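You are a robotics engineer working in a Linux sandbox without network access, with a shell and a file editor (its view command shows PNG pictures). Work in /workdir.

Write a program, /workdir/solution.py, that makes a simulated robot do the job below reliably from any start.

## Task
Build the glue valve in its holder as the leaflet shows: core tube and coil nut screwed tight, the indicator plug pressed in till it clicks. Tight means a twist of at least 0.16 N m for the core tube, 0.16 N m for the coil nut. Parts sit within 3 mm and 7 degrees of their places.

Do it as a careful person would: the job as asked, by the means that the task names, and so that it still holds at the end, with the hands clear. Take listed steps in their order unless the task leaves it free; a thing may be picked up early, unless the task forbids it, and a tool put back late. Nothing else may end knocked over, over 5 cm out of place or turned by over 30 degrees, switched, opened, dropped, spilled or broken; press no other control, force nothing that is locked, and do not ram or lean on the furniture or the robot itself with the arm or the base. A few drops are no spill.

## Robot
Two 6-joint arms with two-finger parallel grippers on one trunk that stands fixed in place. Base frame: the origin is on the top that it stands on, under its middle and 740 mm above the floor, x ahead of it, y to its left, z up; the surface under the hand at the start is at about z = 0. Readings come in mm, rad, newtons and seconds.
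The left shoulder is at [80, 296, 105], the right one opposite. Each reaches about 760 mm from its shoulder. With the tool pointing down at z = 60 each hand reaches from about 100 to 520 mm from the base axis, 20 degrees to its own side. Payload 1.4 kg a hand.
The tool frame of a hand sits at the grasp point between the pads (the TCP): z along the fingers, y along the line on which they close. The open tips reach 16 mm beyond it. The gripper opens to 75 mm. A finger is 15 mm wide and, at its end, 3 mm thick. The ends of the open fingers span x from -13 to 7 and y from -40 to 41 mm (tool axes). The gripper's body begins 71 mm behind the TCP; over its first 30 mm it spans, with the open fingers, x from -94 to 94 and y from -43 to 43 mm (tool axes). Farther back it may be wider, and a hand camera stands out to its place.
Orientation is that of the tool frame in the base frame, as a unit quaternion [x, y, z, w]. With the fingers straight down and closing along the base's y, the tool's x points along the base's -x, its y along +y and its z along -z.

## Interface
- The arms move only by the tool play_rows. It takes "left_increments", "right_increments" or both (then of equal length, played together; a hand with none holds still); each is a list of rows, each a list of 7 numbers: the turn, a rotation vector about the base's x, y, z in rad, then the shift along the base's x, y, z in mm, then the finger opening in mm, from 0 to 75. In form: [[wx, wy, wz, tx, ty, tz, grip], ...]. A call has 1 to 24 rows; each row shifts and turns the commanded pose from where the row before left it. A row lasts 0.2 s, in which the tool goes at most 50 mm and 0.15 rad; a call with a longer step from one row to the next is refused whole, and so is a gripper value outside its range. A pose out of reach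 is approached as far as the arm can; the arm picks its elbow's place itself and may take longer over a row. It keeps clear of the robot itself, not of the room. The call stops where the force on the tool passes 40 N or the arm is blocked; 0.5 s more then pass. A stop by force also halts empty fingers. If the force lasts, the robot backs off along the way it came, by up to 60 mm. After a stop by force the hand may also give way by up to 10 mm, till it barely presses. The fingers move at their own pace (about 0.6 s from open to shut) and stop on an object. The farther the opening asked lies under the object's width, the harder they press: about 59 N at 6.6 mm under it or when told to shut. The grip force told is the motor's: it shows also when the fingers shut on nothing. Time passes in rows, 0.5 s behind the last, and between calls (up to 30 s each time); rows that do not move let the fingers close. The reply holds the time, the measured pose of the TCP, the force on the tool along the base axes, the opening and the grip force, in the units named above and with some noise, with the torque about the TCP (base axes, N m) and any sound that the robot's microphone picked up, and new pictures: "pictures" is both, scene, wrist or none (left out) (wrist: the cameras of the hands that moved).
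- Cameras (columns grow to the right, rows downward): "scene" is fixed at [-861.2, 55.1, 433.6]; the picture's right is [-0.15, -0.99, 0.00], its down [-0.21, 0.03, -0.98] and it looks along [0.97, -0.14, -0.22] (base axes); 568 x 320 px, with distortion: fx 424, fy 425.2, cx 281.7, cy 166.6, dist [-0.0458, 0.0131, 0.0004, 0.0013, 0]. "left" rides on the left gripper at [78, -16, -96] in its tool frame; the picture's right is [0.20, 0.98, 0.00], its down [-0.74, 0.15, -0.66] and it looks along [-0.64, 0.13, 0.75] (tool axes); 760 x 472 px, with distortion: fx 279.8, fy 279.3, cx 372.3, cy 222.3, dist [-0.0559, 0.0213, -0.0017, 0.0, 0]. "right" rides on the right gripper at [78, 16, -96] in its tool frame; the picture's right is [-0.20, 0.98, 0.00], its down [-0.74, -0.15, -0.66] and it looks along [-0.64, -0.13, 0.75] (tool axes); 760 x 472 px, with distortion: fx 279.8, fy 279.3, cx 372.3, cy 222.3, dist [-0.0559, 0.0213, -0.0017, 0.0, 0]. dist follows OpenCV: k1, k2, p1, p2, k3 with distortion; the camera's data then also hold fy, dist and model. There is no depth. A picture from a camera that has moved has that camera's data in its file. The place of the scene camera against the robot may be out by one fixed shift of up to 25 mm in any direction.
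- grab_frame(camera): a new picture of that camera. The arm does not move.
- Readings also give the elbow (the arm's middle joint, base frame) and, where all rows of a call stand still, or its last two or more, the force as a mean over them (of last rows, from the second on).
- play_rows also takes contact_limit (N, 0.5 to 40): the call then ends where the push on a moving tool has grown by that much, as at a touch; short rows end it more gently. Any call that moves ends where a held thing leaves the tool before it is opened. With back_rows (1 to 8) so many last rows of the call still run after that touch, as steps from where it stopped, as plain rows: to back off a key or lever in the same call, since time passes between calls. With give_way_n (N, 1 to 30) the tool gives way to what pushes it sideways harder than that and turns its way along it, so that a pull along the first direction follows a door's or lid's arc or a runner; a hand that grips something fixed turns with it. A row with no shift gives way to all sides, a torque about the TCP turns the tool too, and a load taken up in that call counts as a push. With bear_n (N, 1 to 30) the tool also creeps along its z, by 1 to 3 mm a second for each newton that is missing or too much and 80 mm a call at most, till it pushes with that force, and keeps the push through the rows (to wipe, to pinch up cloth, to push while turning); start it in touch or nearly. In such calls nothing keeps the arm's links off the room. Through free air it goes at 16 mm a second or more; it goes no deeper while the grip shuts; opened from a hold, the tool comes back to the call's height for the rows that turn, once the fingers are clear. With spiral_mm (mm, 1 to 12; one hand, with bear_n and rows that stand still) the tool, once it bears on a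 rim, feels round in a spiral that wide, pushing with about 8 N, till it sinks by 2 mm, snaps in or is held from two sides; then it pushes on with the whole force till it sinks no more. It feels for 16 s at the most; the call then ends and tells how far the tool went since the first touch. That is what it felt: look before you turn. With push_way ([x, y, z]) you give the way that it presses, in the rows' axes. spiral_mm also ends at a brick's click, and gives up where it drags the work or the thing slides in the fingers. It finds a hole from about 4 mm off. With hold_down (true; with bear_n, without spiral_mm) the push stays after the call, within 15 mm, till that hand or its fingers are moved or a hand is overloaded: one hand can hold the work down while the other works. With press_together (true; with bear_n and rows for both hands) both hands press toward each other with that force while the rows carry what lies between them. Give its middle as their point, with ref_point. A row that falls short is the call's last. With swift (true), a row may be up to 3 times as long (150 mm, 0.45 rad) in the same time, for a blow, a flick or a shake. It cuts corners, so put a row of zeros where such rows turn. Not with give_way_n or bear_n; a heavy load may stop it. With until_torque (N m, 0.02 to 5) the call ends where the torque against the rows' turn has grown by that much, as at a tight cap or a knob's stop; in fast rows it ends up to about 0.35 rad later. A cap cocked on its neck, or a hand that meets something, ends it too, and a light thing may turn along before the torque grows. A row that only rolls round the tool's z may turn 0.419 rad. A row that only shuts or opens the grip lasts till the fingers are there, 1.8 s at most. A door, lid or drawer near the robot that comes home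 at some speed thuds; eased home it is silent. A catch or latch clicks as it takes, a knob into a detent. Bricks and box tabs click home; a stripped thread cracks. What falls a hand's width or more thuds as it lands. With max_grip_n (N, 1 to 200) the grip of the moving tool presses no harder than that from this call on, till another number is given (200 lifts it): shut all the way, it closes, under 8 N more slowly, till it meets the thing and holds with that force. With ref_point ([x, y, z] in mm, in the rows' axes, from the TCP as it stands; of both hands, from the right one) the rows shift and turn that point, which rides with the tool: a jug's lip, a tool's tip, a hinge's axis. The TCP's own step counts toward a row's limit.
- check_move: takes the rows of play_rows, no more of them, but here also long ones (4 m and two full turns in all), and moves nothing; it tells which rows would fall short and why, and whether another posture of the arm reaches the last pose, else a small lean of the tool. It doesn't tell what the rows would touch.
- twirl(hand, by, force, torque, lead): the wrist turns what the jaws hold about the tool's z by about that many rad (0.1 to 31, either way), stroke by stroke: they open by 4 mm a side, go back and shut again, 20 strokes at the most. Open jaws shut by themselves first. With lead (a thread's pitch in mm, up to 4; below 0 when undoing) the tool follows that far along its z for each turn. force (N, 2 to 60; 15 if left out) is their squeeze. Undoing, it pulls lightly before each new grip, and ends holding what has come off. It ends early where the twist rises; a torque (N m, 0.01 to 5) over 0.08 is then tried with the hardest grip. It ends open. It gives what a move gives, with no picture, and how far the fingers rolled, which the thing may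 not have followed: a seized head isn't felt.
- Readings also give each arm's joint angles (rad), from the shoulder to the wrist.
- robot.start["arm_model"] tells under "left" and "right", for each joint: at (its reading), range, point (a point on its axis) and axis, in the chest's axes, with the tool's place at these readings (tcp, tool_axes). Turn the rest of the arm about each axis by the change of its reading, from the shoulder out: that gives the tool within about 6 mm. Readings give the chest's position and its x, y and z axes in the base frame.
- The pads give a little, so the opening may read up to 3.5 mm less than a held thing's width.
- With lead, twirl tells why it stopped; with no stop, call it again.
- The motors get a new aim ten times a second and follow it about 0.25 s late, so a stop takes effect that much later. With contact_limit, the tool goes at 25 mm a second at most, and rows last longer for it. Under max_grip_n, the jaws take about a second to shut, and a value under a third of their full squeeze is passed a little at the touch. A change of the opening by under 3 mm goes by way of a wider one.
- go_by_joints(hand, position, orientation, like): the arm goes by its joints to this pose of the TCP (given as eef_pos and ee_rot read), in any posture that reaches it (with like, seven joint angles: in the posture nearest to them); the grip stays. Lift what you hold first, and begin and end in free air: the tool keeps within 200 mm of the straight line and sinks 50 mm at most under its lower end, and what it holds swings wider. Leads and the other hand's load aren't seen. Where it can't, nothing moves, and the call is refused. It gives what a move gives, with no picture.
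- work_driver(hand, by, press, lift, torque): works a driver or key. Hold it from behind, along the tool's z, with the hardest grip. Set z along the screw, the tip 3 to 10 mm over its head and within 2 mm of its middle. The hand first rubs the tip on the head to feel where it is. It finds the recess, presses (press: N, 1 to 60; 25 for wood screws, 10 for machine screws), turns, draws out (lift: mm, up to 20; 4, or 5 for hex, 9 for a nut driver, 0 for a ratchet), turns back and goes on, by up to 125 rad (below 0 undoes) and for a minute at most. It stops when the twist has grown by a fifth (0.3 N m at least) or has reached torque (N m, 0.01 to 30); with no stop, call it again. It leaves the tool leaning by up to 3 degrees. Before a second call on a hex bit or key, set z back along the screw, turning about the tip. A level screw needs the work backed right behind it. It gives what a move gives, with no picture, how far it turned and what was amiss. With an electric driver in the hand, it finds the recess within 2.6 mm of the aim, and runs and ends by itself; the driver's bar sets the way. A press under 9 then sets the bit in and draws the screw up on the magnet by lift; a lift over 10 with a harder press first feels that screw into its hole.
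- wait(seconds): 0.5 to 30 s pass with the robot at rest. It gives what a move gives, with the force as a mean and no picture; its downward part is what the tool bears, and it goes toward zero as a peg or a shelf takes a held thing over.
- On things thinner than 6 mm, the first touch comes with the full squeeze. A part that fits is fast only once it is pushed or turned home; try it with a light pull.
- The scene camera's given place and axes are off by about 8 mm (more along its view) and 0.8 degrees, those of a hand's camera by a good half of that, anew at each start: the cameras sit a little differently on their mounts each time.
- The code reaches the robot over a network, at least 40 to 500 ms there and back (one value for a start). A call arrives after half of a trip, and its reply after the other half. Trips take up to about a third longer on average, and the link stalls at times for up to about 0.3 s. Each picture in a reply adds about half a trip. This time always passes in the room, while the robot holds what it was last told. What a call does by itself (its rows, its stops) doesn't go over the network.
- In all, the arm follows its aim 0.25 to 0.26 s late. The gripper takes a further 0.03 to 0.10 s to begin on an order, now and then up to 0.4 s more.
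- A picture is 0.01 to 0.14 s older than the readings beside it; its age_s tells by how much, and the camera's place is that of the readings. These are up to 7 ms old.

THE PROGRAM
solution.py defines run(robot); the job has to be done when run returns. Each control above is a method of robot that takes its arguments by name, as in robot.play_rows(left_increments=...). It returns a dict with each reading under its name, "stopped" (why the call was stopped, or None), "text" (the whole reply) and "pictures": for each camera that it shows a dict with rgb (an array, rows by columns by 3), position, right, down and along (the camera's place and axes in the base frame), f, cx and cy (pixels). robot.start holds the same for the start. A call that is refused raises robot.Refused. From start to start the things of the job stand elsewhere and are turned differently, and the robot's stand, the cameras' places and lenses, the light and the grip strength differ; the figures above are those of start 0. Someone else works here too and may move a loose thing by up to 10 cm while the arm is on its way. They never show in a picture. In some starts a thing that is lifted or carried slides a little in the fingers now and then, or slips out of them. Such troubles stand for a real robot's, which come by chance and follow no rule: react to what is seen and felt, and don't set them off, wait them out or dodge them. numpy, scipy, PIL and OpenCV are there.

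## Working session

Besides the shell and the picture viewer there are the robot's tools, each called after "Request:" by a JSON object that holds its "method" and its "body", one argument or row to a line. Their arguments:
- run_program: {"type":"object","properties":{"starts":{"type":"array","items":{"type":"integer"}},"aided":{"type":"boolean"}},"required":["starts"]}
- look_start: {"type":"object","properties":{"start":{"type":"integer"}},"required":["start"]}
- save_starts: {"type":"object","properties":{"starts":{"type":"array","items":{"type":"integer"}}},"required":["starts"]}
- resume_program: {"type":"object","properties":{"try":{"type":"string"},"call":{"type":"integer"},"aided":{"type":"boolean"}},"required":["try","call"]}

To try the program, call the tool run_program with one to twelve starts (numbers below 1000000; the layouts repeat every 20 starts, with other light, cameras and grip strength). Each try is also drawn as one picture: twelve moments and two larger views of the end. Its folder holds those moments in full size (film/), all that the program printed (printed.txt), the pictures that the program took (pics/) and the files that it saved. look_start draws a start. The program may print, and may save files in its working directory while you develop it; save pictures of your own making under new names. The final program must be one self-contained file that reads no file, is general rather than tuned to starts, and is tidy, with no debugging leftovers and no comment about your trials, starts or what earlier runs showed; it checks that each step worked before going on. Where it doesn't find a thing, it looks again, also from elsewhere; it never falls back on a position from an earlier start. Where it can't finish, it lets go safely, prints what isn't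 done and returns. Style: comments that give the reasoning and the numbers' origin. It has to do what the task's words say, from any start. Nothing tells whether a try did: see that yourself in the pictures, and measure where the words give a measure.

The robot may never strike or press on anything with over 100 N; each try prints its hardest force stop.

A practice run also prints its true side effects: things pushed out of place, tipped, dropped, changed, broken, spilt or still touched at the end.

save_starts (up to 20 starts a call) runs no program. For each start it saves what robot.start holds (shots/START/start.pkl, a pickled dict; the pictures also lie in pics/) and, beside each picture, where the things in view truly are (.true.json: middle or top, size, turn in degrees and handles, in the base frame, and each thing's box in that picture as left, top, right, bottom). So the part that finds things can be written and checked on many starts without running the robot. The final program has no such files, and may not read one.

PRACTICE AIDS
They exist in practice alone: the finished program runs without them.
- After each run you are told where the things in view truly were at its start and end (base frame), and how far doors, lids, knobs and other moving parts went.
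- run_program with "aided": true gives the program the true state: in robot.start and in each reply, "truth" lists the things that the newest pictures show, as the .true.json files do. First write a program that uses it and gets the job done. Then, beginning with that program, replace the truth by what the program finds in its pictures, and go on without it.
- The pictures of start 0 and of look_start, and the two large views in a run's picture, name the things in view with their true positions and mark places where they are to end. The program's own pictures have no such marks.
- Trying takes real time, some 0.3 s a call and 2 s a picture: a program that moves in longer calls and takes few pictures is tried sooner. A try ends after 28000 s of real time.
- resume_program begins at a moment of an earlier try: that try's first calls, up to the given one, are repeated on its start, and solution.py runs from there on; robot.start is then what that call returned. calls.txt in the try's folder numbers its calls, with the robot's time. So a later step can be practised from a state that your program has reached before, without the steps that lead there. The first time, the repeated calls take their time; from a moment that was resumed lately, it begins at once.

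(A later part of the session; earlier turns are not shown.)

Request:
{"method": "run_program", "body": {
  "starts": [3,0,4,6,7,8],
  "aided": true
}}

```text
start 3: the program ran to its end; ended at 678 s after 417 calls; force stops 0; side effects: none; picture: runs/033_start3/film.png
truly, at the start (base frame, mm): brass nozzle middle [429.0, 301.0, 17.0], turned 76.0 degrees; armature needle middle [196.0, 200.0, 6.0], turned -93.0 degrees; return spring middle [349.0, 156.0, 33.0], turned -68.0 degrees; round coil middle [246.0, -193.0, 18.0], turned -158.0 degrees; core tube middle [420.0, -169.0, 33.0], turned -98.0 degrees; coil nut middle [309.0, -132.0, 8.0], turned -156.0 degrees; indicator plug middle [366.0, 115.0, 39.0], turned -68.0 degrees; valve parts block middle [341.0, 176.0, 15.0], turned -68.0 degrees; grease tub middle [630.0, -350.0, 37.0], turned -90.0 degrees; shim carton middle [630.0, 400.0, 26.0], turned -90.0 degrees; leaflet middle [569.0, -34.0, 133.0], turned -90.0 degrees; clogged element middle [315.0, -660.0, 32.0], turned -90.0 degrees
truly, at the end (base frame, mm): valve body middle [325.0, -27.0, 44.0], turned -90.0 degrees; brass nozzle middle [325.0, -20.0, 31.0], turned 32.0 degrees; round coil middle [246.0, -193.0, 18.0], turned -158.0 degrees; core tube middle [420.0, -169.0, 33.0], turned -98.0 degrees; coil nut middle [309.0, -132.0, 8.0], turned -156.0 degrees; indicator plug middle [366.0, 115.0, 39.0], turned -68.0 degrees; valve parts block middle [341.0, 176.0, 15.0], turned -68.0 degrees; clogged element middle [315.0, -660.0, 32.0], turned -90.0 degrees; grease tub middle [630.0, -350.0, 37.0], turned -90.0 degrees
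@182 nozzle: the fingers closed to 19 mm on the nozzle
@204 nozzle: the fingers closed to 19 mm on the nozzle
@223 nozzle: the fingers closed to 19 mm on the nozzle
@241 nozzle: the fingers closed to 19 mm on the nozzle
@261 nozzle: the fingers closed to 19 mm on the nozzle
@280 nozzle: the fingers closed to 19 mm on the nozzle
@302 nozzle: the fingers closed to 19 mm on the nozzle
@343 nozzle: the fingers closed to 19 mm on the nozzle
@362 nozzle: the fingers closed to 19 mm on the nozzle
@377 nozzle: the nozzle is not seen where it was
@412 nozzle: the fingers closed to 19 mm on the nozzle
@412 Not done: nozzle, needle, spring, tube, coil, nut, plug (the nozzle is not in place)
@417 real 733 cpu 65 sim 677.6

start 0: the program ran to its end; ended at 669 s after 359 calls; force stops 0; side effects: none; picture: runs/033_start0/film.png
truly, at the start (base frame, mm): valve body middle [449.0, -271.0, 18.0], turned -141.0 degrees; brass nozzle middle [158.0, -116.0, 17.0], turned -11.0 degrees; armature needle middle [200.0, -204.0, 6.0], turned 168.0 degrees; round coil middle [623.0, -324.0, 18.0], turned -17.0 degrees; core tube middle [265.0, -112.0, 33.0], turned -31.0 degrees; coil nut middle [377.0, 3.0, 8.0], turned 53.0 degrees; indicator plug middle [234.0, -53.0, 39.0], turned -32.0 degrees; shim carton middle [304.0, 375.0, 26.0], turned -45.0 degrees; valve parts block middle [177.0, -18.0, 15.0], turned -32.0 degrees; leaflet middle [568.0, 45.0, 133.0], turned -45.0 degrees
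truly, at the end (base frame, mm): valve body middle [390.0, -142.0, 44.0], turned -45.0 degrees; armature needle middle [200.0, -204.0, 6.0], turned 168.0 degrees; round coil middle [623.0, -324.0, 18.0], turned -17.0 degrees; core tube middle [265.0, -112.0, 33.0], turned -31.0 degrees; coil nut middle [377.0, 3.0, 8.0], turned 53.0 degrees; indicator plug middle [234.0, -53.0, 39.0], turned -32.0 degrees; shim carton middle [304.0, 375.0, 26.0], turned -45.0 degrees; valve parts block middle [177.0, -18.0, 15.0], turned -32.0 degrees; leaflet middle [568.0, 45.0, 133.0], turned -45.0 degrees
@48 body: the body is not seen where it was
@162 nozzle: the fingers closed to 19 mm on the nozzle
@204 nozzle: the fingers closed to 19 mm on the nozzle
@221 nozzle: the nozzle is not seen where it was
@244 nozzle: the fingers closed to 19 mm on the nozzle
@262 nozzle: the fingers closed to 19 mm on the nozzle
@283 nozzle: the fingers closed to 19 mm on the nozzle
@294 nozzle: the nozzle is not seen where it was
@305 nozzle: the nozzle is not seen where it was
@323 nozzle: the fingers closed to 19 mm on the nozzle
@343 nozzle: the fingers closed to 19 mm on the nozzle
@356 nozzle: the nozzle is not seen where it was
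@356 Not done: nozzle, needle, spring, tube, coil, nut, plug (the nozzle is not in place)
@359 real 665 cpu 62 sim 669.1

start 4: the program ran to its end; ended at 2103 s after 1187 calls; force stops 0; side effects: none; picture: runs/033_start4/film.png
truly, at the start (base frame, mm): valve body middle [429.0, 285.0, 18.0], turned 0.0 degrees; brass nozzle middle [496.0, 24.0, 17.0], turned 125.0 degrees; armature needle middle [285.0, -45.0, 6.0], turned -180.0 degrees; return spring middle [433.0, 111.0, 33.0], turned -86.0 degrees; round coil middle [245.0, -193.0, 18.0], turned -31.0 degrees; core tube middle [157.0, 73.0, 33.0], turned -34.0 degrees; coil nut middle [453.0, 8.0, 8.0], turned 152.0 degrees; indicator plug middle [436.0, 67.0, 39.0], turned -86.0 degrees; valve parts block middle [432.0, 133.0, 15.0], turned -86.0 degrees; shim carton middle [680.0, 350.0, 26.0], turned -90.0 degrees; grease tub middle [680.0, -400.0, 37.0], turned -90.0 degrees; leaflet middle [634.0, -70.0, 133.0], turned -90.0 degrees
truly, at the end (base frame, mm): valve body middle [375.0, -77.0, 44.0], turned -91.0 degrees; round coil middle [376.0, -57.0, 84.0], turned -92.0 degrees; core tube middle [375.0, -70.0, 85.0], turned -80.0 degrees; coil nut middle [375.0, -70.0, 111.0], turned 87.0 degrees; indicator plug middle [376.0, -37.0, 101.0], turned -92.0 degrees; valve parts block middle [432.0, 133.0, 15.0], turned -87.0 degrees; clogged element middle [365.0, -710.0, 32.0], turned -90.0 degrees
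@137 nozzle: the plug is not seen where it was
@177 nozzle: the plug is not seen where it was
@220 nozzle: the plug is not seen where it was
@260 nozzle: the plug is not seen where it was
@669 The tube is tight: 0.34 N m.
@819 ! play_rows stopped in row 9 (right hand): the held thing left the tool; the commanded pose is now the measured one []
@820 ! go_by_joints stopped (right hand): the held thing left the tool; the commanded pose is now the measured one []
@820 nut: the right arm stopped: the nut slipped out
@1130 The nut is tight: 0.38 N m.
@1169 ! play_rows None ['heard: snap']
@1184 The valve is built.
@1184 bod 26/0/-91 noz 14/0/163 nee 38/1/107 spr 78/1/33 tub 52/0/-80 coi 66/0/-92 nut 103/0/87 plu 83/0/-92
@1187 real 2885 cpu 139 sim 2102.7

start 6: the program ran to its end; ended at 586 s after 339 calls; force stops 0; side effects: none; picture: runs/033_start6/film.png
truly, at the start (base frame, mm): valve body middle [173.0, 39.0, 18.0], turned -73.0 degrees; brass nozzle middle [375.0, 27.0, 17.0], turned 2.0 degrees; armature needle middle [458.0, -165.0, 11.0], turned 67.0 degrees; return spring middle [283.0, 75.0, 33.0], turned -33.0 degrees; round coil middle [450.0, -386.0, 18.0], turned -156.0 degrees; core tube middle [223.0, -165.0, 33.0], turned 152.0 degrees; coil nut middle [304.0, -65.0, 8.0], turned 9.0 degrees; indicator plug middle [320.0, 50.0, 39.0], turned -33.0 degrees; shim carton middle [304.0, 375.0, 26.0], turned -45.0 degrees; valve parts block middle [265.0, 87.0, 15.0], turned -33.0 degrees; leaflet middle [546.0, 57.0, 133.0], turned -46.0 degrees
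truly, at the end (base frame, mm): valve body middle [390.0, -143.0, 44.0], turned -45.0 degrees; armature needle middle [458.0, -165.0, 11.0], turned 67.0 degrees; return spring middle [283.0, 75.0, 33.0], turned -33.0 degrees; round coil middle [450.0, -386.0, 18.0], turned -156.0 degrees; core tube middle [223.0, -165.0, 33.0], turned 152.0 degrees; coil nut middle [304.0, -65.0, 8.0], turned 9.0 degrees; indicator plug middle [320.0, 50.0, 39.0], turned -33.0 degrees; shim carton middle [304.0, 375.0, 26.0], turned -45.0 degrees; valve parts block middle [265.0, 87.0, 15.0], turned -33.0 degrees; leaflet middle [546.0, 57.0, 133.0], turned -46.0 degrees
@153 nozzle: the fingers closed to 19 mm on the nozzle
@164 nozzle: the nozzle is not seen where it was
@202 nozzle: the fingers closed to 19 mm on the nozzle
@219 nozzle: the nozzle is not seen where it was
@233 nozzle: the nozzle is not seen where it was
@250 nozzle: the nozzle is not seen where it was
@260 nozzle: the nozzle is not seen where it was
@276 nozzle: the fingers closed to 19 mm on the nozzle
@298 nozzle: the fingers closed to 19 mm on the nozzle
@317 nozzle: the fingers closed to 19 mm on the nozzle
@335 nozzle: the fingers closed to 19 mm on the nozzle
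@335 Not done: nozzle, needle, spring, tube, coil, nut, plug (the nozzle is not in place)
@339 real 617 cpu 59 sim 586.2

start 7: the program ran to its end; ended at 700 s after 421 calls; force stops 0; side effects: none; picture: runs/033_start7/film.png
truly, at the start (base frame, mm): valve body middle [247.0, 127.0, 18.0], turned 86.0 degrees; brass nozzle middle [422.0, 357.0, 17.0], turned 100.0 degrees; armature needle middle [459.0, -52.0, 6.0], turned -138.0 degrees; return spring middle [435.0, 167.0, 33.0], turned -54.0 degrees; round coil middle [407.0, -135.0, 18.0], turned -24.0 degrees; core tube middle [262.0, 36.0, 33.0], turned -157.0 degrees; coil nut middle [482.0, 54.0, 8.0], turned -162.0 degrees; indicator plug middle [461.0, 131.0, 39.0], turned -54.0 degrees; valve parts block middle [422.0, 185.0, 15.0], turned -54.0 degrees; grease tub middle [680.0, -300.0, 37.0], turned -90.0 degrees; clogged element middle [365.0, -610.0, 32.0], turned -90.0 degrees; shim carton middle [680.0, 450.0, 26.0], turned -90.0 degrees; leaflet middle [634.0, 30.0, 133.0], turned -90.0 degrees
truly, at the end (base frame, mm): valve body middle [375.0, 23.0, 44.0], turned -90.0 degrees; armature needle middle [459.0, -52.0, 6.0], turned -138.0 degrees; return spring middle [435.0, 167.0, 33.0], turned -54.0 degrees; round coil middle [407.0, -135.0, 18.0], turned -24.0 degrees; core tube middle [262.0, 36.0, 33.0], turned -157.0 degrees; coil nut middle [482.0, 54.0, 8.0], turned -162.0 degrees; indicator plug middle [461.0, 131.0, 39.0], turned -54.0 degrees; valve parts block middle [422.0, 185.0, 15.0], turned -54.0 degrees; clogged element middle [365.0, -610.0, 32.0], turned -90.0 degrees
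@205 nozzle: the fingers closed to 19 mm on the nozzle
@215 nozzle: the nozzle is not seen where it was
@246 nozzle: the fingers closed to 19 mm on the nozzle
@264 nozzle: the fingers closed to 19 mm on the nozzle
@288 nozzle: the fingers closed to 19 mm on the nozzle
@298 nozzle: the nozzle is not seen where it was
@312 nozzle: the nozzle is not seen where it was
@338 nozzle: the fingers closed to 19 mm on the nozzle
@379 nozzle: the fingers closed to 19 mm on the nozzle
@398 nozzle: the fingers closed to 19 mm on the nozzle
@418 nozzle: the nozzle is not seen where it was
@418 Not done: nozzle, needle, spring, tube, coil, nut, plug (the nozzle is not in place)
@421 real 801 cpu 71 sim 699.6

start 8: the program ran to its end; ended at 649 s after 370 calls; force stops 0; side effects: none; picture: runs/033_start8/film.png
truly, at the start (base frame, mm): valve body middle [249.0, 123.0, 18.0], turned -148.0 degrees; brass nozzle middle [223.0, 320.0, 17.0], turned -77.0 degrees; armature needle middle [243.0, 419.0, 6.0], turned -24.0 degrees; return spring middle [436.0, 374.0, 33.0], turned -53.0 degrees; round coil middle [334.0, -102.0, 18.0], turned -93.0 degrees; core tube middle [420.0, 239.0, 33.0], turned 140.0 degrees; coil nut middle [336.0, -16.0, 8.0], turned -177.0 degrees; indicator plug middle [463.0, 339.0, 39.0], turned -53.0 degrees; valve parts block middle [423.0, 392.0, 15.0], turned -53.0 degrees; clogged element middle [365.0, -510.0, 32.0], turned -90.0 degrees; leaflet middle [634.0, 130.0, 133.0], turned -90.0 degrees; grease tub middle [680.0, -200.0, 37.0], turned -90.0 degrees; shim carton middle [680.0, 550.0, 26.0], turned -90.0 degrees; filter cover middle [345.0, -710.0, 89.0], turned -90.0 degrees
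truly, at the end (base frame, mm): valve body middle [375.0, 123.0, 44.0], turned -90.0 degrees; armature needle middle [243.0, 419.0, 6.0], turned -24.0 degrees; return spring middle [436.0, 374.0, 33.0], turned -53.0 degrees; round coil middle [334.0, -102.0, 18.0], turned -93.0 degrees; core tube middle [420.0, 239.0, 33.0], turned 140.0 degrees; coil nut middle [336.0, -16.0, 8.0], turned -177.0 degrees; indicator plug middle [463.0, 339.0, 39.0], turned -53.0 degrees; valve parts block middle [423.0, 392.0, 15.0], turned -53.0 degrees; clogged element middle [365.0, -510.0, 32.0], turned -90.0 degrees; filter cover middle [345.0, -710.0, 89.0], turned -90.0 degrees; leaflet middle [634.0, 130.0, 133.0], turned -90.0 degrees
@133 nozzle: the nozzle is not seen where it was
@155 nozzle: the fingers closed to 19 mm on the nozzle
@188 nozzle: the fingers closed to 19 mm on the nozzle
@215 nozzle: the fingers closed to 19 mm on the nozzle
@237 nozzle: the fingers closed to 19 mm on the nozzle
@250 nozzle: the nozzle is not seen where it was
@282 nozzle: the fingers closed to 19 mm on the nozzle
@306 nozzle: the fingers closed to 19 mm on the nozzle
@330 nozzle: the fingers closed to 19 mm on the nozzle
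@346 nozzle: the nozzle is not seen where it was
@366 nozzle: the fingers closed to 19 mm on the nozzle
@366 Not done: nozzle, needle, spring, tube, coil, nut, plug (the nozzle is not in place)
@370 real 659 cpu 62 sim 648.4
```

```bash
cd /workdir; cat src/k_plan.py
```

```text
# ---------------------------------------------------------------- where parts go, and how to hold them

class Step:
    """How a part goes in: its nose (a height on it) enters at the mouth (a point) of its mate.

    Depths count down from there. clear: it passes over what is built so far. gates: it has to be
    lined up. lead: the hand has to bring it this far. seat: it ends. grips: (height of the pads on
    it, its width there, directions, how poor a hold that is). yaws: its allowed turns against the
    mate, if it is not round.
    """

    def __init__(self, mate, mouth, nose, clear, lead, seat, grips, yaws=None, squeeze=30, gates=(0,)):
        self.mate, self.mouth, self.nose, self.clear, self.lead, self.seat = mate, mouth, nose, clear, lead, seat
        self.grips, self.yaws, self.squeeze, self.gates = grips, yaws, squeeze, gates


ANY = range(0, 360, 10)
STEPS = {
    'body': Step('holder', (0, 0, 35.8), 0, -7, 10, 10, [(20, 36, (0, 180), 0), (33.5, 19.7, ANY, 3)], yaws=(0,)),
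    'nozzle': Step('body', (0, 0, 35.3), 20.8, -28, 3.5, 26.5, [(32.5, 12.9, ANY, 0)]),
    'needle': Step('body', (0, 0, 35.3), 14.8, -22, 6, 8.5, [(30, 12.6, ANY, 0)]),
    'spring': Step('needle', (0, 0, 48), 0, -8, 6, 8, [(15.3, 12, ANY, 0)], squeeze=15),
    'tube': Step('body', (0, 0, 35.7), 0, -42, 6.5, 9.7, [(28, 18, ANY, 0)], gates=(-24, 0)),
    'coil': Step('tube', (0, 0, 50), 0, -22, 36, 36, [(20, 35.8, ANY, 0), (34.5, 35.8, ANY, 4)], yaws=(180,)),
    'nut': Step('tube', (0, 0, 65), 0, -7, 6, 14, [(11, 26.2, ANY, 0)]),
    'plug': Step('coil', (32.8, 0, 26), 0, -17, 3, 7.6, [(22, 17.8, (0, 180), 0), (27, 21.6, (90, 270), 3)], yaws=(0, 180)),
}


def place_of(world, name, depth, yaw=0):
    """A part's pose on its way into the valve."""
    step = STEPS[name]
    mouth = apply(world.at(step.mate), step.mouth)
    facing = heading(world.at('coil' if name == 'plug' else 'holder')[:, 0])
    return pose(mouth - (depth + step.nose) * Z) @ turn(Z, facing + yaw)


def depth_of(world, name):
    return place_of(world, name, 0)[2, 3] - world.at(name)[2, 3]


def at_valve(world, name):
    """Whether a part is on, in or over its place."""
    return norm((world.last_seen(name) - place_of(world, name, 0))[:2, 3]) < 15


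def lifted(T, heights):
    """Poses (..., 4, 4) raised by each of some heights: (..., n, 4, 4)."""
    return pose(np.outer(heights, Z)) @ T[..., None, :, :]


@functools.lru_cache
def grasps_of(name):
    """All ways to hold a part with the pads parallel to its axis, as a table.

    `tool` is the tool's pose in the part's frame. Grasps of one `kind` differ only by a turn
    about that axis. A thin part that lies is held by the very ends of the pads.
    """
    rows = []
    for height, width, directions, poor in STEPS[name].grips:
        for lean, back in itertools.product(np.arange(-150, 151, 7.5), (0, 2, 3.5) if width < 14 else (0, 2)):
            if not back or 40 < abs(lean) < 140:
                tools = pose(height * Z) @ turn(Z, directions) @ turn(Y, 180 - lean) @ pose(-PAD - back * Z)
                free = gap_to([(MODELS[name], np.eye(4))], moved_balls(tools, hand_balls(width + 2))) > .5
                kind = len(rows)
                rows += [(tool, width, d, kind, poor + back / 2) for tool, d in zip(tools[free], np.array(directions)[free])]
    return np.rec.array(rows, [('tool', float, (4, 4)), ('width', float), ('direction', float), ('kind', int), ('poor', float)])


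Move = collections.namedtuple('Move', 'cost arm grasp spot')       # spot None: into the valve


class Planner:
    """Chooses arms and grasps for a part. `spent` (mm and degrees) is taken off the safety margins."""

    def __init__(self, world, name, spent=0):
        self.world, self.name, self.step, self.grasps, self.spent = world, name, STEPS[name], grasps_of(name), spent
        self.things = world.placed(but=[name])

    def cost(self, arm, poses, openings):
        """How poorly an arm can run through each row of tool poses; infinite if it can't."""
        q = arm.angles(poses)
        slack = np.minimum(arm.links.slack(q), np.nan_to_num(q[..., 2]) / DEG - 30).min(1)
        ok = (slack + self.spent > 3.5) & (abs(np.diff(q, axis=1)).max((1, 2)) < 1)
        cost = np.full(len(poses), np.inf)
        if ok.any():
            balls = moved_balls(poses[ok], hand_balls(np.broadcast_to(openings, ok.shape)[ok, None]))
            tips, rest = balls[:, :, FINGERTIP], np.concatenate([balls[:, :, ~FINGERTIP], link_balls(arm, q[ok])[:, :, 3:]], 2)
            gap, floor = gap_to(self.things, tips).min(1), height_of(tips).min(1)
            wide = np.minimum(gap_to(self.things, rest), height_of(rest)).min(1)
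            reach = norm(poses[ok, 0, :2, 3] - arm.links.base[:2])
            posture = (q[ok, 0, 4] / DEG / 60) ** 2 + (q[ok, 0, 5] / DEG / 100) ** 2 + (np.maximum(reach - 400, 0) / 100) ** 2
            with np.errstate(divide='ignore'):
                tight = [4, 1.5, 1, 10] / np.maximum(np.c_[slack[ok] - 3, gap - 1, floor - .7, wide - 5] + self.spent, 0)
            cost[ok] = posture + tight.sum(1)
        return cost

    def on_bench(self, arm, T, among=True):
        """The cost of each grasp for taking the part from a pose, or for leaving it there."""
        tools = T @ self.grasps.tool
        ok = among & (abs(tools[:, 2, 1]) < .08) & (tools[:, 2, 2] < -.5)       # pads upright, hand from above
        cost = np.full(len(tools), np.inf)
        if ok.any():
            cost[ok] = self.cost(arm, lifted(tools[ok], (0, 14, 30)), self.grasps.width[ok] + 12)
        return cost + self.grasps.poor + 6 * (1 + tools[:, 2, 2])

    def in_valve(self, arm, tools, widths):
        """The cost of leading the part in with these tool poses (in the frame of its place)."""
        low = place_of(self.world, self.name, self.step.lead) @ tools
        ok = low[:, 2, 2] < -.3
        cost = np.full(len(tools), np.inf)
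        cost[ok] = self.cost(arm, lifted(low[ok], np.linspace(0, self.step.lead - self.step.clear, 3)),
                             np.broadcast_to(widths, ok.shape)[ok] + 6)
        # A camera that looks from above tells best how far the part is off to the side.
        sight = low[:, :3, :3] @ unit(PAD - arm.belief.value[arm.name, 'camera'][:3, 3])
        return cost + 4 * (1 - sight[:, 2] ** 2) + 2 * (1 + low[:, 2, 2])

    def to_valve(self, arm):
        """The cost of each grasp at the valve, with the part turned as suits it best."""
        costs = np.min([self.in_valve(arm, turn(Z, yaw) @ self.grasps.tool, self.grasps.width) for yaw in self.step.yaws or (0,)], 0)
        for kind in () if self.step.yaws else np.unique(self.grasps.kind):
            costs[self.grasps.kind == kind] = costs[self.grasps.kind == kind].min()
        return costs

    def best_yaw(self, arm):
        """How to turn the part in the valve, as it sits in the hand now."""
        yaws = np.array(self.step.yaws or range(0, 360, 5))
        costs = self.in_valve(arm, turn(Z, yaws) @ inv(self.world.belief.value[self.name]), arm.opening)
        return yaws[costs.argmin()] if np.isfinite(costs.min()) else None

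    def strokes(self):
        """The arm, and tool poses in the part's frame, that turn it farthest clockwise in one go.

        With the hand upright the wrist's roll does that; far from the shoulder the hand has to lean.
        """
        height, width = self.step.grips[0][:2]
        place, options = place_of(self.world, self.name, self.step.seat), []
        for arm, lean in itertools.product(self.world.arms.values(), np.arange(-45, 46, 7.5)):
            tools = pose(height * Z) @ turn(Z, range(720, 0, -6)) @ turn(Y, 180 - lean) @ pose(-PAD)
            fine = np.tile(self.cost(arm, lifted(place @ tools[:60], (0, 10)), width + 14) < 6, 2)
            smooth = abs(np.diff(arm.angles(place @ tools), axis=0)).max(1) < .25
            runs = np.split(np.arange(120), np.flatnonzero(~(fine[:-1] & fine[1:] & smooth)) + 1)
            run = max(runs, key=len)
            options.append((len(run) - abs(lean) / 4, arm, tools[run]))
        _, arm, tools = max(options, key=lambda option: option[0] - 99 * (len(option[2]) < 8))
        if len(tools) < 8:
            raise Trouble('neither hand has room to turn the %s' % self.name)
        return arm, tools

    def plan(self, avoid=()):
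        """The next move: into the valve, or first to a spot on the bench from where that goes well."""
        self.world.respin(self.name, Z)
        T, arms = self.world.at(self.name), list(self.world.arms.values())
        here = np.array([self.on_bench(arm, T) for arm in arms])
        for move in avoid:                          # what has failed is tried again only if nothing else is left
            here[arms.index(move.arm), norm((self.grasps.tool - move.grasp.tool)[:, :3, :3]).max(1) < .4] += 3
        there = np.array([self.to_valve(arm) for arm in arms])

        def best(costs, extra, spot):
            a, k = np.unravel_index(costs.argmin(), costs.shape)
            return Move(costs[a, k] + extra, arms[a], self.grasps[k], spot)

        moves = [best(here + there, 0, None)]
        if moves[0].cost > there.min() + 9 or np.isinf(there.min()):
            tilts = (-90,) if self.name in ('nozzle', 'needle') else (0,) if T[2, 2] > -.7 else (-90, 90)
            for spot in self.spots(turn(Y, tilts)):
                onward = min((self.on_bench(arm, spot, c < there.min() + 4) + c).min() for arm, c in zip(arms, there))
                if np.isinf(onward) and T[2, 2] > -.7 and len(moves) + np.isfinite(moves[0].cost) > 1:
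                    continue
                leave = np.array([self.on_bench(arm, spot, c < here.min() + 4) for arm, c in zip(arms, here)])
                move = best(here + leave, 0, spot)
                moves += [move._replace(cost=3 + move.cost / 3 + min(onward, 60 - 20 * spot[2, 2]))] * int(np.isfinite(move.cost))
        move = min(moves, key=lambda move: move.cost)
        if np.isinf(move.cost):
            raise Trouble('neither hand can take the %s where it is' % self.name)
        return move

    def spots(self, turns):
        """Poses for the part on free bench before the robot, in one of these stances."""
        chance = np.random.default_rng(1)
        spots = chance.uniform((190, -330), (430, 330), (1500, 2))
        bare = (self.world.wood_at(spots[:, None] + np.mgrid[-40:41:10, -40:41:10].reshape(2, -1).T) > -.3).all(1)
        free = gap_to(self.things, np.insert(spots, 2, [[10], [0]], 1)[:, None], 100) > 60
        return [resting(self.name, turn(Z, chance.uniform(0, 360)) @ chance.choice(turns), spot) for spot in spots[bare & free][:250]]

    def spot_for(self, arm):
        """Where to leave the part as the hand holds it now: at rest if that can be, else as it is turned."""
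        self.world.respin(self.name, -arm.T[:3, 2])
        held, ways = self.world.belief.value[self.name], ways_to_rest(self.name)
        for R in [*ways[:2][::-1 if self.name == 'nozzle' else 1], *ways[2:], pose(R=self.world.at(self.name)[:3, :3])]:
            spots = np.array(self.spots([R]))
            costs = self.cost(arm, lifted(spots @ inv(held), (1, 14, 30)), arm.opening + 9)
            if np.isfinite(costs.min()):
                return spots[costs.argmin()]
        raise Trouble('no place to put the %s down' % self.name)
```

```bash
cd /workdir; cat src/l_handle.py; cat src/m_build.py
```

```text
# ---------------------------------------------------------------- taking and leaving parts

class Hands(Rig):
    def other(self, arm):
        return next(other for other in self.world.arms.values() if other is not arm)

    @staticmethod
    def stance(arm, inward, reach, height, pitch):
        """A posture with the tool in the arm's own plane; `inward` and `pitch` in degrees."""
        swivel = turn(Z, -inward * np.sign(arm.links.base[1]))
        return arm.angles(pose((*arm.links.base[:2], height)) @ swivel @ pose(reach * X) @ turn(Y, 180 - pitch))

    def park(self, arm):
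        home = self.stance(arm, -10, 180, 160, 3)
        if norm(arm.q - home) > .1:
            self.travel(arm, home)

    def raised(self, arm, q, mm):
        """A posture with the tool higher by leaning the shoulder back, and no other joint moved."""
        return q - np.multiply.outer(mm, [0, 1, 0, 0, 0, 0]) / -arm.links.jacobian(q)[2, 1]

    def sink(self, arm, mm):
        """Lower (or raise) the tool with the shoulder alone: the other joints stick, so it does not stray."""
        self.follow(arm, self.raised(arm, arm.q, -np.linspace(0, mm, int(abs(mm)) + 2)[1:]))

    def above(self, arm, T, mm):
        """A tool pose higher up: straight, or on the shoulder's arc where the wrist is at its end."""
        straight = pose(mm * Z) @ T
        return straight if arm.links.slack(arm.angles(straight)) > 2 else arm.tool(self.raised(arm, arm.angles(T), mm))

    def lift(self, arm, mm):
        """Go up; a held part that is in the valve comes out of it all the way."""
        held = self.held_by(arm)
        if held and at_valve(self.world, held):
            mm = max(mm, depth_of(self.world, held) - STEPS[held].clear + 3)
        self.line(arm, self.above(arm, arm.T, mm), 4)

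    def overhead(self, arm, T):
        """A posture over a tool pose, with the hand and its load clear of any loose part."""
        q = arm.angles(self.above(arm, T, 30))
        return self.raised(arm, q, max(0, 76 - self.room(arm, q[None])[0, 1]))

    def viewpoint(self, arm, points, distances, across=None):
        """A free posture from which the camera shows these points, from the side of `across` if given."""
        target, eye = points.mean(0), self.world.belief.value[arm.name, 'camera'][:3, 3]
        sights = (turn(Z, range(0, 360, 15))[:, None] @ turn(Y, range(110, 180, 12))).reshape(-1, 1, 1, 4, 4)
        # The target stands 22 degrees off the tool's axis: in the picture, and clear of the fingers.
        poses = pose(target) @ sights @ pose(np.outer(distances, -Z))[:, None] @ turn(Z, range(0, 360, 20)) @ turn(Y, 22) @ pose(-eye)
        q = arm.angles(poses.reshape(-1, 4, 4))
        q = q[(arm.links.slack(q) > 5) & (q[:, 2] > 25 * DEG)]
        eyes = arm.tool(q)[:, :3] @ np.r_[eye, 1]
        merit = -norm(eyes - target) / 150 - (q[:, 4] ** 2 + q[:, 5] ** 2) / 10
        if across is not None:
            merit += 2 * norm(np.cross(unit(target - eyes), unit(across))) + abs(np.cross(unit(target - eyes), unit(across))[:, 2])
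        other = self.other(arm)
        hiding, found = self.world.placed() + [(hand_model(round(other.opening)), other.T)], []
        order = np.argsort(-merit)
        for some in np.array_split(order, len(order) // 100 + 1) if len(order) else ():
            for k in some[(self.room(arm, q[some]) > [35, 76]).all(1)][:30]:
                sight = points - eyes[k]
                found.append((merit[k] + 4 * np.mean(first_hit(hiding, eyes[k], unit(sight)) > norm(sight) - 1), k))
            if len(found) > 100:
                break
        return q[max(found)[1]] if found else None

    def lookout(self, points, across=None):
        """A picture of some points by the nearer hand that is free and can see them, or None."""
        for arm in sorted(self.world.arms.values(), key=lambda arm: norm(arm.links.base - points.mean(0))):
            with contextlib.suppress(Trouble):
                self.park(self.other(arm))
                view = self.viewpoint(arm, points, (190, 240, 310), across)
                if view is not None:
                    self.fingers(arm, 75)
                    self.travel(arm, view)
                    return self.look(arm)

    def find(self, name, near, within, shots=()):
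        """Look for a thing, from ever new places, till two pictures agree on it."""
        world, shots, checks = self.world, list(shots), 0
        spots = near + np.mgrid[-1:1:11j, -1:1:11j].T.reshape(-1, 2) * within
        spots = np.insert(spots[(norm(spots - near) <= within) & (spots[:, 0] > 100)], 2, 10, 1)
        spots = spots[gap_to(world.placed(but=MODELS.keys() - {'leaflet'}), np.insert(spots, 3, 0, 1)[:, None]) > 20]
        order = norm(spots[:, :2] - near) / within
        for _ in range(16):
            finder = Finder(world, name, shots, near, within)
            sighting = finder.best()
            if sighting and sighting.views > 1 and (sighting.usual or checks):
                return finder.accept(sighting)
            if sighting and (checks := checks + 1) % 3:
                points = apply(sighting.T, part_points(name)[:, :3])
                shot = self.lookout(points, points.mean(0) - sighting.shot.eye)
            else:
                # Next is the spot that pictures have shown least, the nearer ones first.
                seen = sum((label_at(finder.paints[shot], shot.pixels(spots[None]))[0] != HIDDEN) * (250 / norm(spots - shot.eye)) ** 2 for shot in shots)
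                k = (seen + order).argmin()
                order[k] += 2
                shot = self.lookout(spots[k] + 25 * np.array([X, -X, Y, -Y]))
            shots += [shot] * bool(shot)
        raise Trouble('the %s is not to be found' % name)

    def expect(self, arm, name, least=.35):
        """Look whether a part, and any other loose thing in view, is where it should be."""
        world, shot = self.world, self.look(arm)
        fit = shot.seen.get(name)
        missing = [other for other in LOOSE if other != name and other in world.carrier and world.is_gone(shot, other)]
        for other in missing:
            world.lose(other)
        if missing or fit is None or fit.quality < least or fit.surprise > 5:
            raise Trouble('the %s is not seen where it was' % (missing + [name])[0])

    def reach(self, arm, goal, look):
        """Bring the open fingers down to the pose goal(), with a look() at each stage."""
        self.travel(arm, self.overhead(arm, goal()))
        look(.35)
        self.line(arm, self.above(arm, goal(), 30))
        self.settle(arm, self.above(arm, goal(), 30), PAD, 2.5, 3, 6)
        self.line(arm, self.above(arm, goal(), 14), 5)
        look(.3)
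        self.settle(arm, self.above(arm, goal(), 14), PAD, 1.2, 1.5, 4)
        self.line(arm, pose(2 * Z) @ goal(), 4)
        self.settle(arm, goal(), PAD, .7, 1.5, .7)
        look(.22)
        self.settle(arm, goal(), PAD, .7, 1.5, .7)

    def take(self, name, move):
        world, arm, grasp = self.world, move.arm, move.grasp
        self.park(self.other(arm))
        self.fingers(arm, grasp.width + 12)
        middle = carry(-world.at(name)[:3, :3] @ middle_of(name)[0])
        world.belief.loosen(name, middle @ spread((2, 2, 0), (0, 0, 6.1)) @ middle.T)     # it may have been nudged
        self.reach(arm, lambda: world.at(name) @ grasp.tool, lambda least: self.expect(arm, name, least))
        self.fingers(arm, 0, STEPS[name].squeeze)
        if not -4 < arm.opening - grasp.width < 2:
            raise Trouble('the fingers closed to %.0f mm on the %s' % (arm.opening, name))
        world.grasped(name, arm)
        self.look(arm)
        self.lift(arm, 30)
        self.expect(arm, name, .3)

    def let_go(self, arm, name):
        """Open the fingers a little and lift them clear."""
        self.play(arm, [arm.q])
        self.world.attach(name, None)
        self.fingers(arm, arm.opening + 9)
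        self.lift(arm, 24)

    def put_down(self, name, arm, spot):
        world = self.world
        goal = lambda height: pose(height * Z) @ spot @ inv(world.belief.value[name])
        self.travel(arm, self.overhead(arm, goal(0)))
        self.line(arm, goal(12))
        self.look(arm)
        self.settle(arm, goal(8), PAD, 3, 1, 4)
        self.line(arm, goal(-1), 3)
        self.look(arm)
        self.let_go(arm, name)
        world.belief.loosen(name, spread((2, 2, 1), 2))
        self.look(arm)


# ---------------------------------------------------------------- putting parts into the valve

# Where a part is tried in turn (mm): a miss is mostly the picture's, and under a millimetre.
TRIES = [(0, 0, 0), (0, 0, 0), *apply(pose(), [(.8, 0, 0), (-.8, 0, 0), (0, .8, 0), (0, -.8, 0)]),
         (1.1, 1.1, 0), (-1.1, -1.1, 0), (1.1, -1.1, 0), (-1.1, 1.1, 0)]
TIGHT = .16         # N m


class Builder(Hands):
    def __init__(self, robot):
        super().__init__(robot)
        self.fixed = set()          # parts that are on their thread or have clicked: pulling them would lift the valve

    def depth(self, name):
        return depth_of(self.world, name)

    def yaw(self, name):
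        return heading(self.world.at(name)[:, 0]) - heading(place_of(self.world, name, 0)[:, 0])

    def goal(self, name, depth, yaw):
        """The tool's pose that has the held part at this depth."""
        return place_of(self.world, name, depth, yaw) @ inv(self.world.belief.value[name])

    def doubt(self, name):
        """How well it is known (mm) where a part's nose is, sideways from its mate."""
        (T, G), (mate, H) = self.world.frame(name), self.world.frame(STEPS[name].mate)
        nose = apply(T, STEPS[name].nose * Z)
        return np.sqrt(self.world.belief.cov((carry(nose - T[:3, 3]) @ G - carry(nose - mate[:3, 3]) @ H)[:2]).trace())

    def witnesses(self, arm, name):
        """The arms whose cameras see a held part and its mate; the free one goes to look from the side."""
        world, step, other = self.world, STEPS[name], self.other(arm)
        points = np.vstack([apply(world.at(thing), part_points(thing)[:, :3]) for thing in (name, step.mate)])
        points = points[norm(points - apply(world.at(step.mate), step.mouth)) < 45]
        view = self.viewpoint(other, points, (200, 240, 290, 340), points.mean(0) - arm.camera_frame()[0][:3, 3])
        if view is None:
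            return [arm]
        self.travel(other, view)
        self.look(other)
        return [arm, other]

    def hover(self, arm, name, place, eyes, ease=1):
        """Hold the part so that 3 mm of the shoulder's swing alone bring the tool to place()."""
        nose = apply(self.world.belief.value[name], STEPS[name].nose * Z)
        over = lambda: arm.tool(self.raised(arm, arm.angles(place()), 3.))
        if arm.T[2, 3] - over()[2, 3] > 9:
            self.settle(arm, pose((arm.T[2, 3] - place()[2, 3]) * Z) @ place(), nose, 1, 1.5, 3)
            self.line(arm, pose(3 * Z) @ over(), 4)
        for _ in range(3):
            self.realign(arm)
            self.settle(arm, over(), nose, .35 * ease, 1.2, 1.2)
            for eye in eyes:
                self.look(eye)
            if self.settle(arm, over(), nose, .5 * ease, 1.5, 1.5, tries=0):
                break

    def offer(self, arm, name, place, eyes):
        """Line a part up and lower it. Aimed 8 mm deep, it presses on a rim with a few newtons."""
        self.hover(arm, name, place, eyes)
        self.sink(arm, (arm.T - place())[2, 3] + 8)

    def offer_corner(self, arm, attempt, eyes):
        """The body fits its pocket to about 0.3 mm and a degree, which is closer than a picture tells.

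        Tilted by 5 degrees both ways it dips one corner in by 3 mm. It is slid against the two walls
        there and turned to and fro till it drops. The corners away from the inlet come first.
        """
        def tilted(corner, depth, slide):
            T = place_of(self.world, 'body', depth) @ pose(slide * corner) @ turn(np.cross(Z, corner), 5)
            return T @ inv(self.world.belief.value['body'])

        slack = lambda corner: min(arm.links.slack(arm.angles(tilted(corner, -6, -2))), 4)
        corners = sorted((-X - Y, -X + Y, X - Y, X + Y), key=slack, reverse=True)
        corner = corners[attempt % max(sum(slack(corner) > 1 for corner in corners), 1)]
        self.line(arm, tilted(corner, -7, -2), 4)
        self.hover(arm, 'body', lambda: tilted(corner, -3, -2), eyes, 2)
        dip = self.raised(arm, arm.q, -np.linspace(0, -1 - self.depth('body'), 5)[1:])
        slide = arm.angles(np.array([tilted(corner, -1 + k / 6, k - 2) for k in range(1, 7)]))
        press = self.raised(arm, slide[-1], -np.arange(1., 9))
        sweep = press[-1] + np.outer(3.5 * np.sin(np.arange(1, 21) * np.pi / 10), [0, 0, 0, 0, 0, DEG])
        self.follow(arm, np.vstack([dip, slide, press, sweep]))

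    def insert(self, name, arm):
        """Carry the held part over the valve and lead it in."""
        world, step = self.world, STEPS[name]
        yaw = Planner(world, name, spent=2.5).best_yaw(arm)
        if yaw is None:
            raise Trouble('the %s does not sit in the fingers as planned' % name)
        self.travel(arm, arm.angles(self.goal(name, step.clear - 3, yaw)))
        world.may_have_turned(name, 3)
        self.expect(arm, name, .3)
        eyes = [arm]
        for gate in step.gates:
            for k, aside in enumerate(TRIES):
                if len(eyes) == 1 and (k == 1 or not k and self.doubt(name) > .6):
                    eyes = self.witnesses(arm, name)
                if name == 'body':
                    self.offer_corner(arm, k, eyes)
                else:
                    self.offer(arm, name, lambda: pose(aside) @ self.goal(name, gate, yaw), eyes)
                self.look(arm)
                if self.depth(name) > gate + min(2.5, step.lead / 2.3):
                    break
                self.sink(arm, gate - (7 if name == 'body' else 4) - self.depth(name))
            else:
                raise Trouble('the %s does not go in' % name)
        if self.depth(name) < step.lead - 1 or name == 'body':
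            self.line(arm, self.goal(name, step.lead + 1, yaw), 3)
            self.look(arm)

    def press(self, name, arm):
        """Push with growing force till the snap is heard; from 16 N on the valve would tip in its holder."""
        for force in (4, 5, 7, 9, 11):
            if not self.snapped:
                self.play(arm, [arm.aim] * 8, bear_n=force, push_way=[0, 0, -1])
        self.realign(arm)
        if not self.snapped:
            raise Trouble('it does not click')
        self.fixed.add(name)

    def shows_in_valve(self, name, shot, yaw):
        """Look for a part at all depths of its way in, and set it down at the one that fits best."""
        world, step, fits = self.world, STEPS[name], []
        mate, G = world.frame(step.mate)
        wobble = 2 if name in ('needle', 'spring') else 1

        def expect(depth):
            T = place_of(world, name, depth, yaw)
            world.set_down(name, T, spread((.4, .4, 1.2), (wobble, wobble, 3)), carry(T[:3, 3] - mate[:3, 3]) @ G)

        for depth in np.arange(step.seat, max(step.seat - 28, -3), -2.5):
            expect(depth)
            fit = world.fit(shot, name)
            fits.append((fit.quality * (fit.count >= 20) - fit.surprise / 30, depth, fit))
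        merit, depth, fit = max(fits, key=lambda one: one[0])
        if name == 'nozzle' and merit < .45:        # down in the body, it shows only as brass in the collar's bore
            expect(step.seat)
            bore = apply(mate, np.mgrid[-4:5, -4:5, 0:1].T.reshape(1, -1, 3) + step.mouth)
            return np.mean(label_at(shot.paints, shot.pixels(bore)) == BRASS) > .2
        expect(depth)
        if merit > .3:
            world.absorb(shot, name, fit)
        return merit > .3

    def inspect(self, name, shot=None):
        """Whether a part that left the hand is in the valve: by the picture at hand, else by new ones."""
        last, place = self.world.lost[name], place_of(self.world, name, STEPS[name].lead)
        points = apply(place, part_points(name)[:, :3])
        points = points[points[:, 2] > np.median(points[:, 2])]
        for k in range(bool(not shot), 3):
            if k:
                shot = self.lookout(points, points.mean(0) - shot.eye if shot and name != 'nozzle' else X + Y)
            if shot and self.shows_in_valve(name, shot, heading(last[:, 0]) - heading(place[:, 0])):
                return True
            self.world.set_down(name, last, spread(1, 1))
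            self.world.lose(name)
        return False

    def twist(self, arm, name):
        """The torque against a clockwise turn about a part's axis, with the joints' friction in it."""
        lever = (arm.T[:3, 3] - self.world.at(name)[:3, 3]) / 1000
        return (self.reply[arm.name + '_moment'] + np.cross(lever, self.reply[arm.name + '_force']))[2]

    def stroke(self, arm, name, poses):
        """Turn the hand through these poses, and tell the twist after every third (18 degrees)."""
        for k in range(1, len(poses) - 2, 3):
            self.follow(arm, arm.angles(poses[k:k + 3]))
            yield self.twist(arm, name)

    def screw(self, name, squeeze):
        """Turn a part down its thread, stroke by stroke, till it is tight.

        The joints' friction shows in the twist, so each reading is taken against those of the
        earlier strokes at the same angle, the first of them made with open fingers. They scatter by
        0.04 N m. The pads slip at about 0.3 N m, which keeps the thread from harm.
        """
        world, width = self.world, STEPS[name].grips[0][1]
        arm, tools = Planner(world, name).strokes()
        axis = inv(world.at('holder')) @ place_of(world, name, 0)
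        poses = lambda up: world.at('holder') @ axis @ pose((up - self.depth(name)) * Z) @ tools
        tight = lambda: min(twists[-2:]) > TIGHT and sum(twists[-2:]) > 2 * (TIGHT + .04) or min(twists[-4:]) > TIGHT - .02
        self.park(self.other(arm))
        self.fingers(arm, width + 16)
        self.reach(arm, lambda: poses(0)[0], lambda _: self.look(arm))
        free, twists = [list(self.stroke(arm, name, poses(-1)))], [0]
        while not tight():
            if len(twists) > 200:                   # ten turns; either thread has less than seven
                raise Trouble('it does not get tight')
            self.follow(arm, arm.angles(poses(1)[::-1]))
            self.realign(arm)
            self.look(arm)
            self.settle(arm, poses(0)[0], PAD, .8, 1.5, 1.5)
            self.fingers(arm, 0, squeeze)
            if abs(arm.opening - width) > 4:
                raise Trouble('the fingers do not find it')
            self.fixed.add(name)
            readings = []
            for reading, usual in zip(self.stroke(arm, name, poses(-1)), np.median(free, axis=0)):
                readings.append(reading)
                twists.append(reading - usual)
                if tight():
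                    break
            free.append(readings)
            self.play(arm, [arm.q])
            self.fingers(arm, width + 16)
            world.belief.value[name] = pose(-len(readings) / 20 * Z) @ world.at(name)      # about 1 mm a turn
            world.belief.loosen(name, spread((.1, .1, .5), .3))
        print('The %s is tight: %.2f N m.' % (name, max(twists[-4:])))
        self.lift(arm, 30)
        self.look(arm)
```

```bash
cd /workdir; awk '/plan.*nozzle/{f=1} f' runs/033_start6/trace.txt | head -70 | cut -c1-260
```

```text
plan nozzle 6.4 right lean 0.0 at [365.  31.   0.] None
84 r expect nozzle hol=0.68/3.5 noz=0.63/0.4 |  z -0.0 tilt 0.0 | true [375, 27, 17] foot 0 tilt 0 yaw 2
87 r expect nozzle hol=0.69/1.9 noz=0.60/0.9 |  z -0.0 tilt 0.0 | true [375, 27, 17] foot 0 tilt 0 yaw 2
94 r expect nozzle hol=0.69/0.4 noz=0.62/0.8 |  z -0.0 tilt 0.0 | true [375, 27, 17] foot 0 tilt 0 yaw 2
97 r take nozzle hol=0.65/0.5 noz=0.57/0.6 |  z -0.0 tilt 0.2 | true [375, 27, 17] foot 0 tilt 1 yaw 2
99 r expect nozzle hol=0.65/2.1 noz=0.62/0.5 |  z 31.2 tilt 0.5 | true [376, 28, 48] foot 31 tilt 1 yaw 2
102 r expect nozzle hol=0.70/1.8 noz=0.63/0.6 bod=0.67/0.9 | xy [-2.44 -4.25] depth -28.7 sd [0.42 0.37 0.54] z 68.1 tilt 0.8 | true [381, -139, 85] foot 68 tilt 1 yaw 93
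113 r hover nozzle hol=0.72/1.3 noz=0.64/0.4 bod=0.61/1.0 | xy [0.43 0.01] depth -3.5 sd [0.32 0.24 0.51] z 42.8 tilt 0.5 | true [386, -138, 60] foot 43 tilt 1 yaw 92
115 r insert nozzle hol=0.73/1.5 noz=0.58/0.3 bod=0.60/0.9 | xy [-0.01 -0.91] depth 3.0 sd [0.29 0.22 0.49] z 36.4 tilt 0.9 | true [385, -138, 54] foot 37 tilt 2 yaw 92
119 bring (no nozzle)
plan nozzle 9.9 right lean -45.0 at [ 378. -135.   26.] None
123 r expect nozzle hol=0.81/1.6 bod=0.51/1.6 noz=0.49/0.4 | xy [-0.12 -0.85] depth 13.7 sd [0.51 0.43 0.88] z 25.6 tilt 0.3 | true [385, -137, 31] foot 14 tilt 0 yaw 93
126 r expect nozzle hol=0.81/1.5 bod=0.48/1.2 noz=0.50/0.5 | xy [-0.1  -1.03] depth 13.8 sd [0.38 0.32 0.87] z 25.6 tilt 0.3 | true [385, -137, 31] foot 14 tilt 0 yaw 93
140 r expect nozzle hol=0.80/1.1 bod=0.52/1.5 noz=0.48/0.5 | xy [-0.14 -1.07] depth 13.8 sd [0.32 0.27 0.86] z 25.6 tilt 0.3 | true [385, -137, 31] foot 14 tilt 0 yaw 93
*** nozzle: the fingers closed to 19 mm on the nozzle
160 lookout (no nozzle)
lookout [ 378. -134.   68.] ('right', array([236., -54., 170.]))
plan nozzle 8.4 right lean 0.0 at [ 378. -135.   26.] None
164 r expect nozzle hol=0.69/0.8 bod=0.62/1.6 noz=0.30/1.5 | xy [ 0.22 -0.06] depth 13.2 sd [2.05 2.03 0.67] z 26.1 tilt 0.4 | true [385, -138, 31] foot 14 tilt 0 yaw 95
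*** nozzle: the nozzle is not seen where it was
168 lookout (no nozzle)
lookout [ 378. -135.   68.] ('right', array([239., -56., 168.]))
plan nozzle 9.8 right lean -45.0 at [ 378. -135.   26.] None
172 r expect nozzle hol=0.80/1.1 bod=0.56/1.2 noz=0.53/0.7 | xy [ 1.25 -0.95] depth 13.4 sd [0.48 0.51 0.66] z 25.9 tilt 0.5 | true [385, -138, 31] foot 14 tilt 0 yaw 95
175 r expect nozzle hol=0.77/1.0 bod=0.48/1.3 noz=0.51/0.1 | xy [ 1.25 -1.03] depth 13.4 sd [0.36 0.39 0.66] z 25.9 tilt 0.5 | true [385, -138, 31] foot 14 tilt 0 yaw 95
189 r expect nozzle hol=0.78/1.0 bod=0.42/0.8 noz=0.50/0.2 | xy [ 1.21 -1.06] depth 13.4 sd [0.31 0.34 0.65] z 25.9 tilt 0.5 | true [385, -138, 31] foot 14 tilt 0 yaw 95
*** nozzle: the fingers closed to 19 mm on the nozzle
208 lookout (no nozzle)
lookout [ 378. -135.   68.] ('right', array([240., -54., 170.]))
plan nozzle 10.8 right lean 45.0 at [ 378. -135.   26.] None
212 r expect nozzle hol=0.63/1.9 bod=0.53/1.2 noz=0.45/0.6 | xy [0.17 0.5 ] depth 13.2 sd [1.21 0.83 0.55] z 26.0 tilt 0.4 | true [384, -138, 31] foot 14 tilt 0 yaw 95
215 r expect nozzle hol=0.59/2.1 bod=0.47/1.1 noz=0.40/1.3 | xy [0.12 0.37] depth 12.9 sd [1.18 0.77 0.48] z 26.3 tilt 0.4 | true [384, -138, 31] foot 14 tilt 0 yaw 95
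219 r expect nozzle hol=0.55/1.9 bod=0.44/1.7 | xy [0.13 0.33] depth 12.9 sd [1.18 0.77 0.48] z 26.4 tilt 0.3 | true [384, -138, 31] foot 14 tilt 0 yaw 95
*** nozzle: the nozzle is not seen where it was
224 lookout (no nozzle)
lookout [ 378. -135.   68.] ('right', array([239., -54., 171.]))
plan nozzle 10.9 right lean -45.0 at [ 378. -135.   26.] None
229 r expect nozzle hol=0.77/1.4 bod=0.54/0.8 noz=0.57/1.4 | xy [-1.21 -2.44] depth 13.4 sd [0.49 0.51 0.67] z 25.9 tilt 0.4 | true [384, -138, 31] foot 14 tilt 0 yaw 95
233 r expect nozzle hol=0.80/1.0 bod=0.49/1.0 | xy [-1.18 -2.43] depth 13.4 sd [0.49 0.51 0.67] z 25.9 tilt 0.4 | true [384, -138, 31] foot 14 tilt 0 yaw 95
*** nozzle: the nozzle is not seen where it was
239 lookout (no nozzle)
lookout [ 378. -135.   68.] ('right', array([236., -54., 171.]))
plan nozzle 11.2 right lean 45.0 at [ 378. -135.   26.] None
244 r expect nozzle hol=0.59/1.4 bod=0.51/1.7 noz=0.46/0.6 | xy [-0.44  0.48] depth 13.2 sd [0.74 1.26 0.53] z 26.0 tilt 0.2 | true [384, -138, 31] foot 14 tilt 0 yaw 95
247 r expect nozzle hol=0.53/2.1 bod=0.49/1.6 noz=0.53/0.6 | xy [-0.47  0.54] depth 13.0 sd [0.7  1.22 0.47] z 26.1 tilt 0.1 | true [384, -138, 31] foot 14 tilt 0 yaw 95
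250 r expect nozzle hol=0.50/1.2 bod=0.47/1.0 | xy [-0.49  0.56] depth 13.0 sd [0.7  1.22 0.47] z 26.0 tilt 0.2 | true [384, -138, 31] foot 14 tilt 0 yaw 95
*** nozzle: the nozzle is not seen where it was
256 lookout (no nozzle)
lookout [ 378. -135.   67.] ('right', array([238., -55., 171.]))
plan nozzle 10.9 right lean 0.0 at [ 378. -135.   26.] None
260 r expect nozzle hol=0.58/0.7 bod=0.59/1.3 noz=0.29/1.8 | xy [ 0.19 -0.07] depth 13.4 sd [2.05 2.03 0.67] z 25.7 tilt 0.3 | true [384, -138, 31] foot 14 tilt 0 yaw 95
*** nozzle: the nozzle is not seen where it was
264 lookout (no nozzle)
lookout [ 378. -135.   67.] ('right', array([239., -57., 167.]))
plan nozzle 11.0 right lean 0.0 at [ 378. -135.   26.] None
268 r expect nozzle hol=0.62/1.0 bod=0.54/1.5 noz=0.36/1.5 | xy [-1.96  1.43] depth 13.1 sd [0.39 0.67 0.63] z 26.0 tilt 0.2 | true [384, -138, 31] foot 14 tilt 0 yaw 95
271 r expect nozzle hol=0.57/1.2 bod=0.54/1.3 noz=0.37/0.2 | xy [-1.96  1.47] depth 13.0 sd [0.31 0.58 0.61] z 26.0 tilt 0.2 | true [384, -138, 31] foot 14 tilt 0 yaw 95
275 r expect nozzle hol=0.59/1.3 bod=0.44/1.4 noz=0.36/0.7 | xy [-1.98  1.46] depth 12.9 sd [0.27 0.56 0.6 ] z 26.1 tilt 0.2 | true [384, -138, 31] foot 14 tilt 0 yaw 95
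*** nozzle: the fingers closed to 19 mm on the nozzle
282 lookout (no nozzle)
lookout [ 378. -135.   67.] ('right', array([240., -56., 169.]))
plan nozzle 8.6 right lean 0.0 at [ 378. -135.   26.] None
286 r expect nozzle hol=0.67/1.7 bod=0.58/1.4 noz=0.48/0.7 | xy [0.24 0.2 ] depth 13.2 sd [0.6  0.44 0.66] z 25.9 tilt 0.3 | true [385, -138, 31] foot 14 tilt 0 yaw 96
289 r expect nozzle hol=0.61/1.7 bod=0.54/1.0 noz=0.45/0.7 | xy [0.14 0.16] depth 13.1 sd [0.5  0.34 0.65] z 26.0 tilt 0.2 | true [385, -138, 31] foot 14 tilt 0 yaw 96
296 r expect nozzle hol=0.59/0.4 bod=0.46/1.4 noz=0.23/0.5 | xy [0.13 0.15] depth 13.1 sd [0.5  0.34 0.65] z 26.0 tilt 0.2 | true [385, -138, 31] foot 14 tilt 0 yaw 96
*** nozzle: the fingers closed to 19 mm on the nozzle
304 lookout (no nozzle)
lookout [ 378. -135.   67.] ('right', array([238., -55., 168.]))
plan nozzle 6.7 right lean 0.0 at [ 378. -135.   27.] None
308 r expect nozzle hol=0.69/1.1 bod=0.64/1.4 noz=0.53/0.6 | xy [-0.24 -0.05] depth 12.3 sd [0.48 0.53 0.64] z 26.8 tilt 0.3 | true [385, -138, 31] foot 14 tilt 0 yaw 97
```

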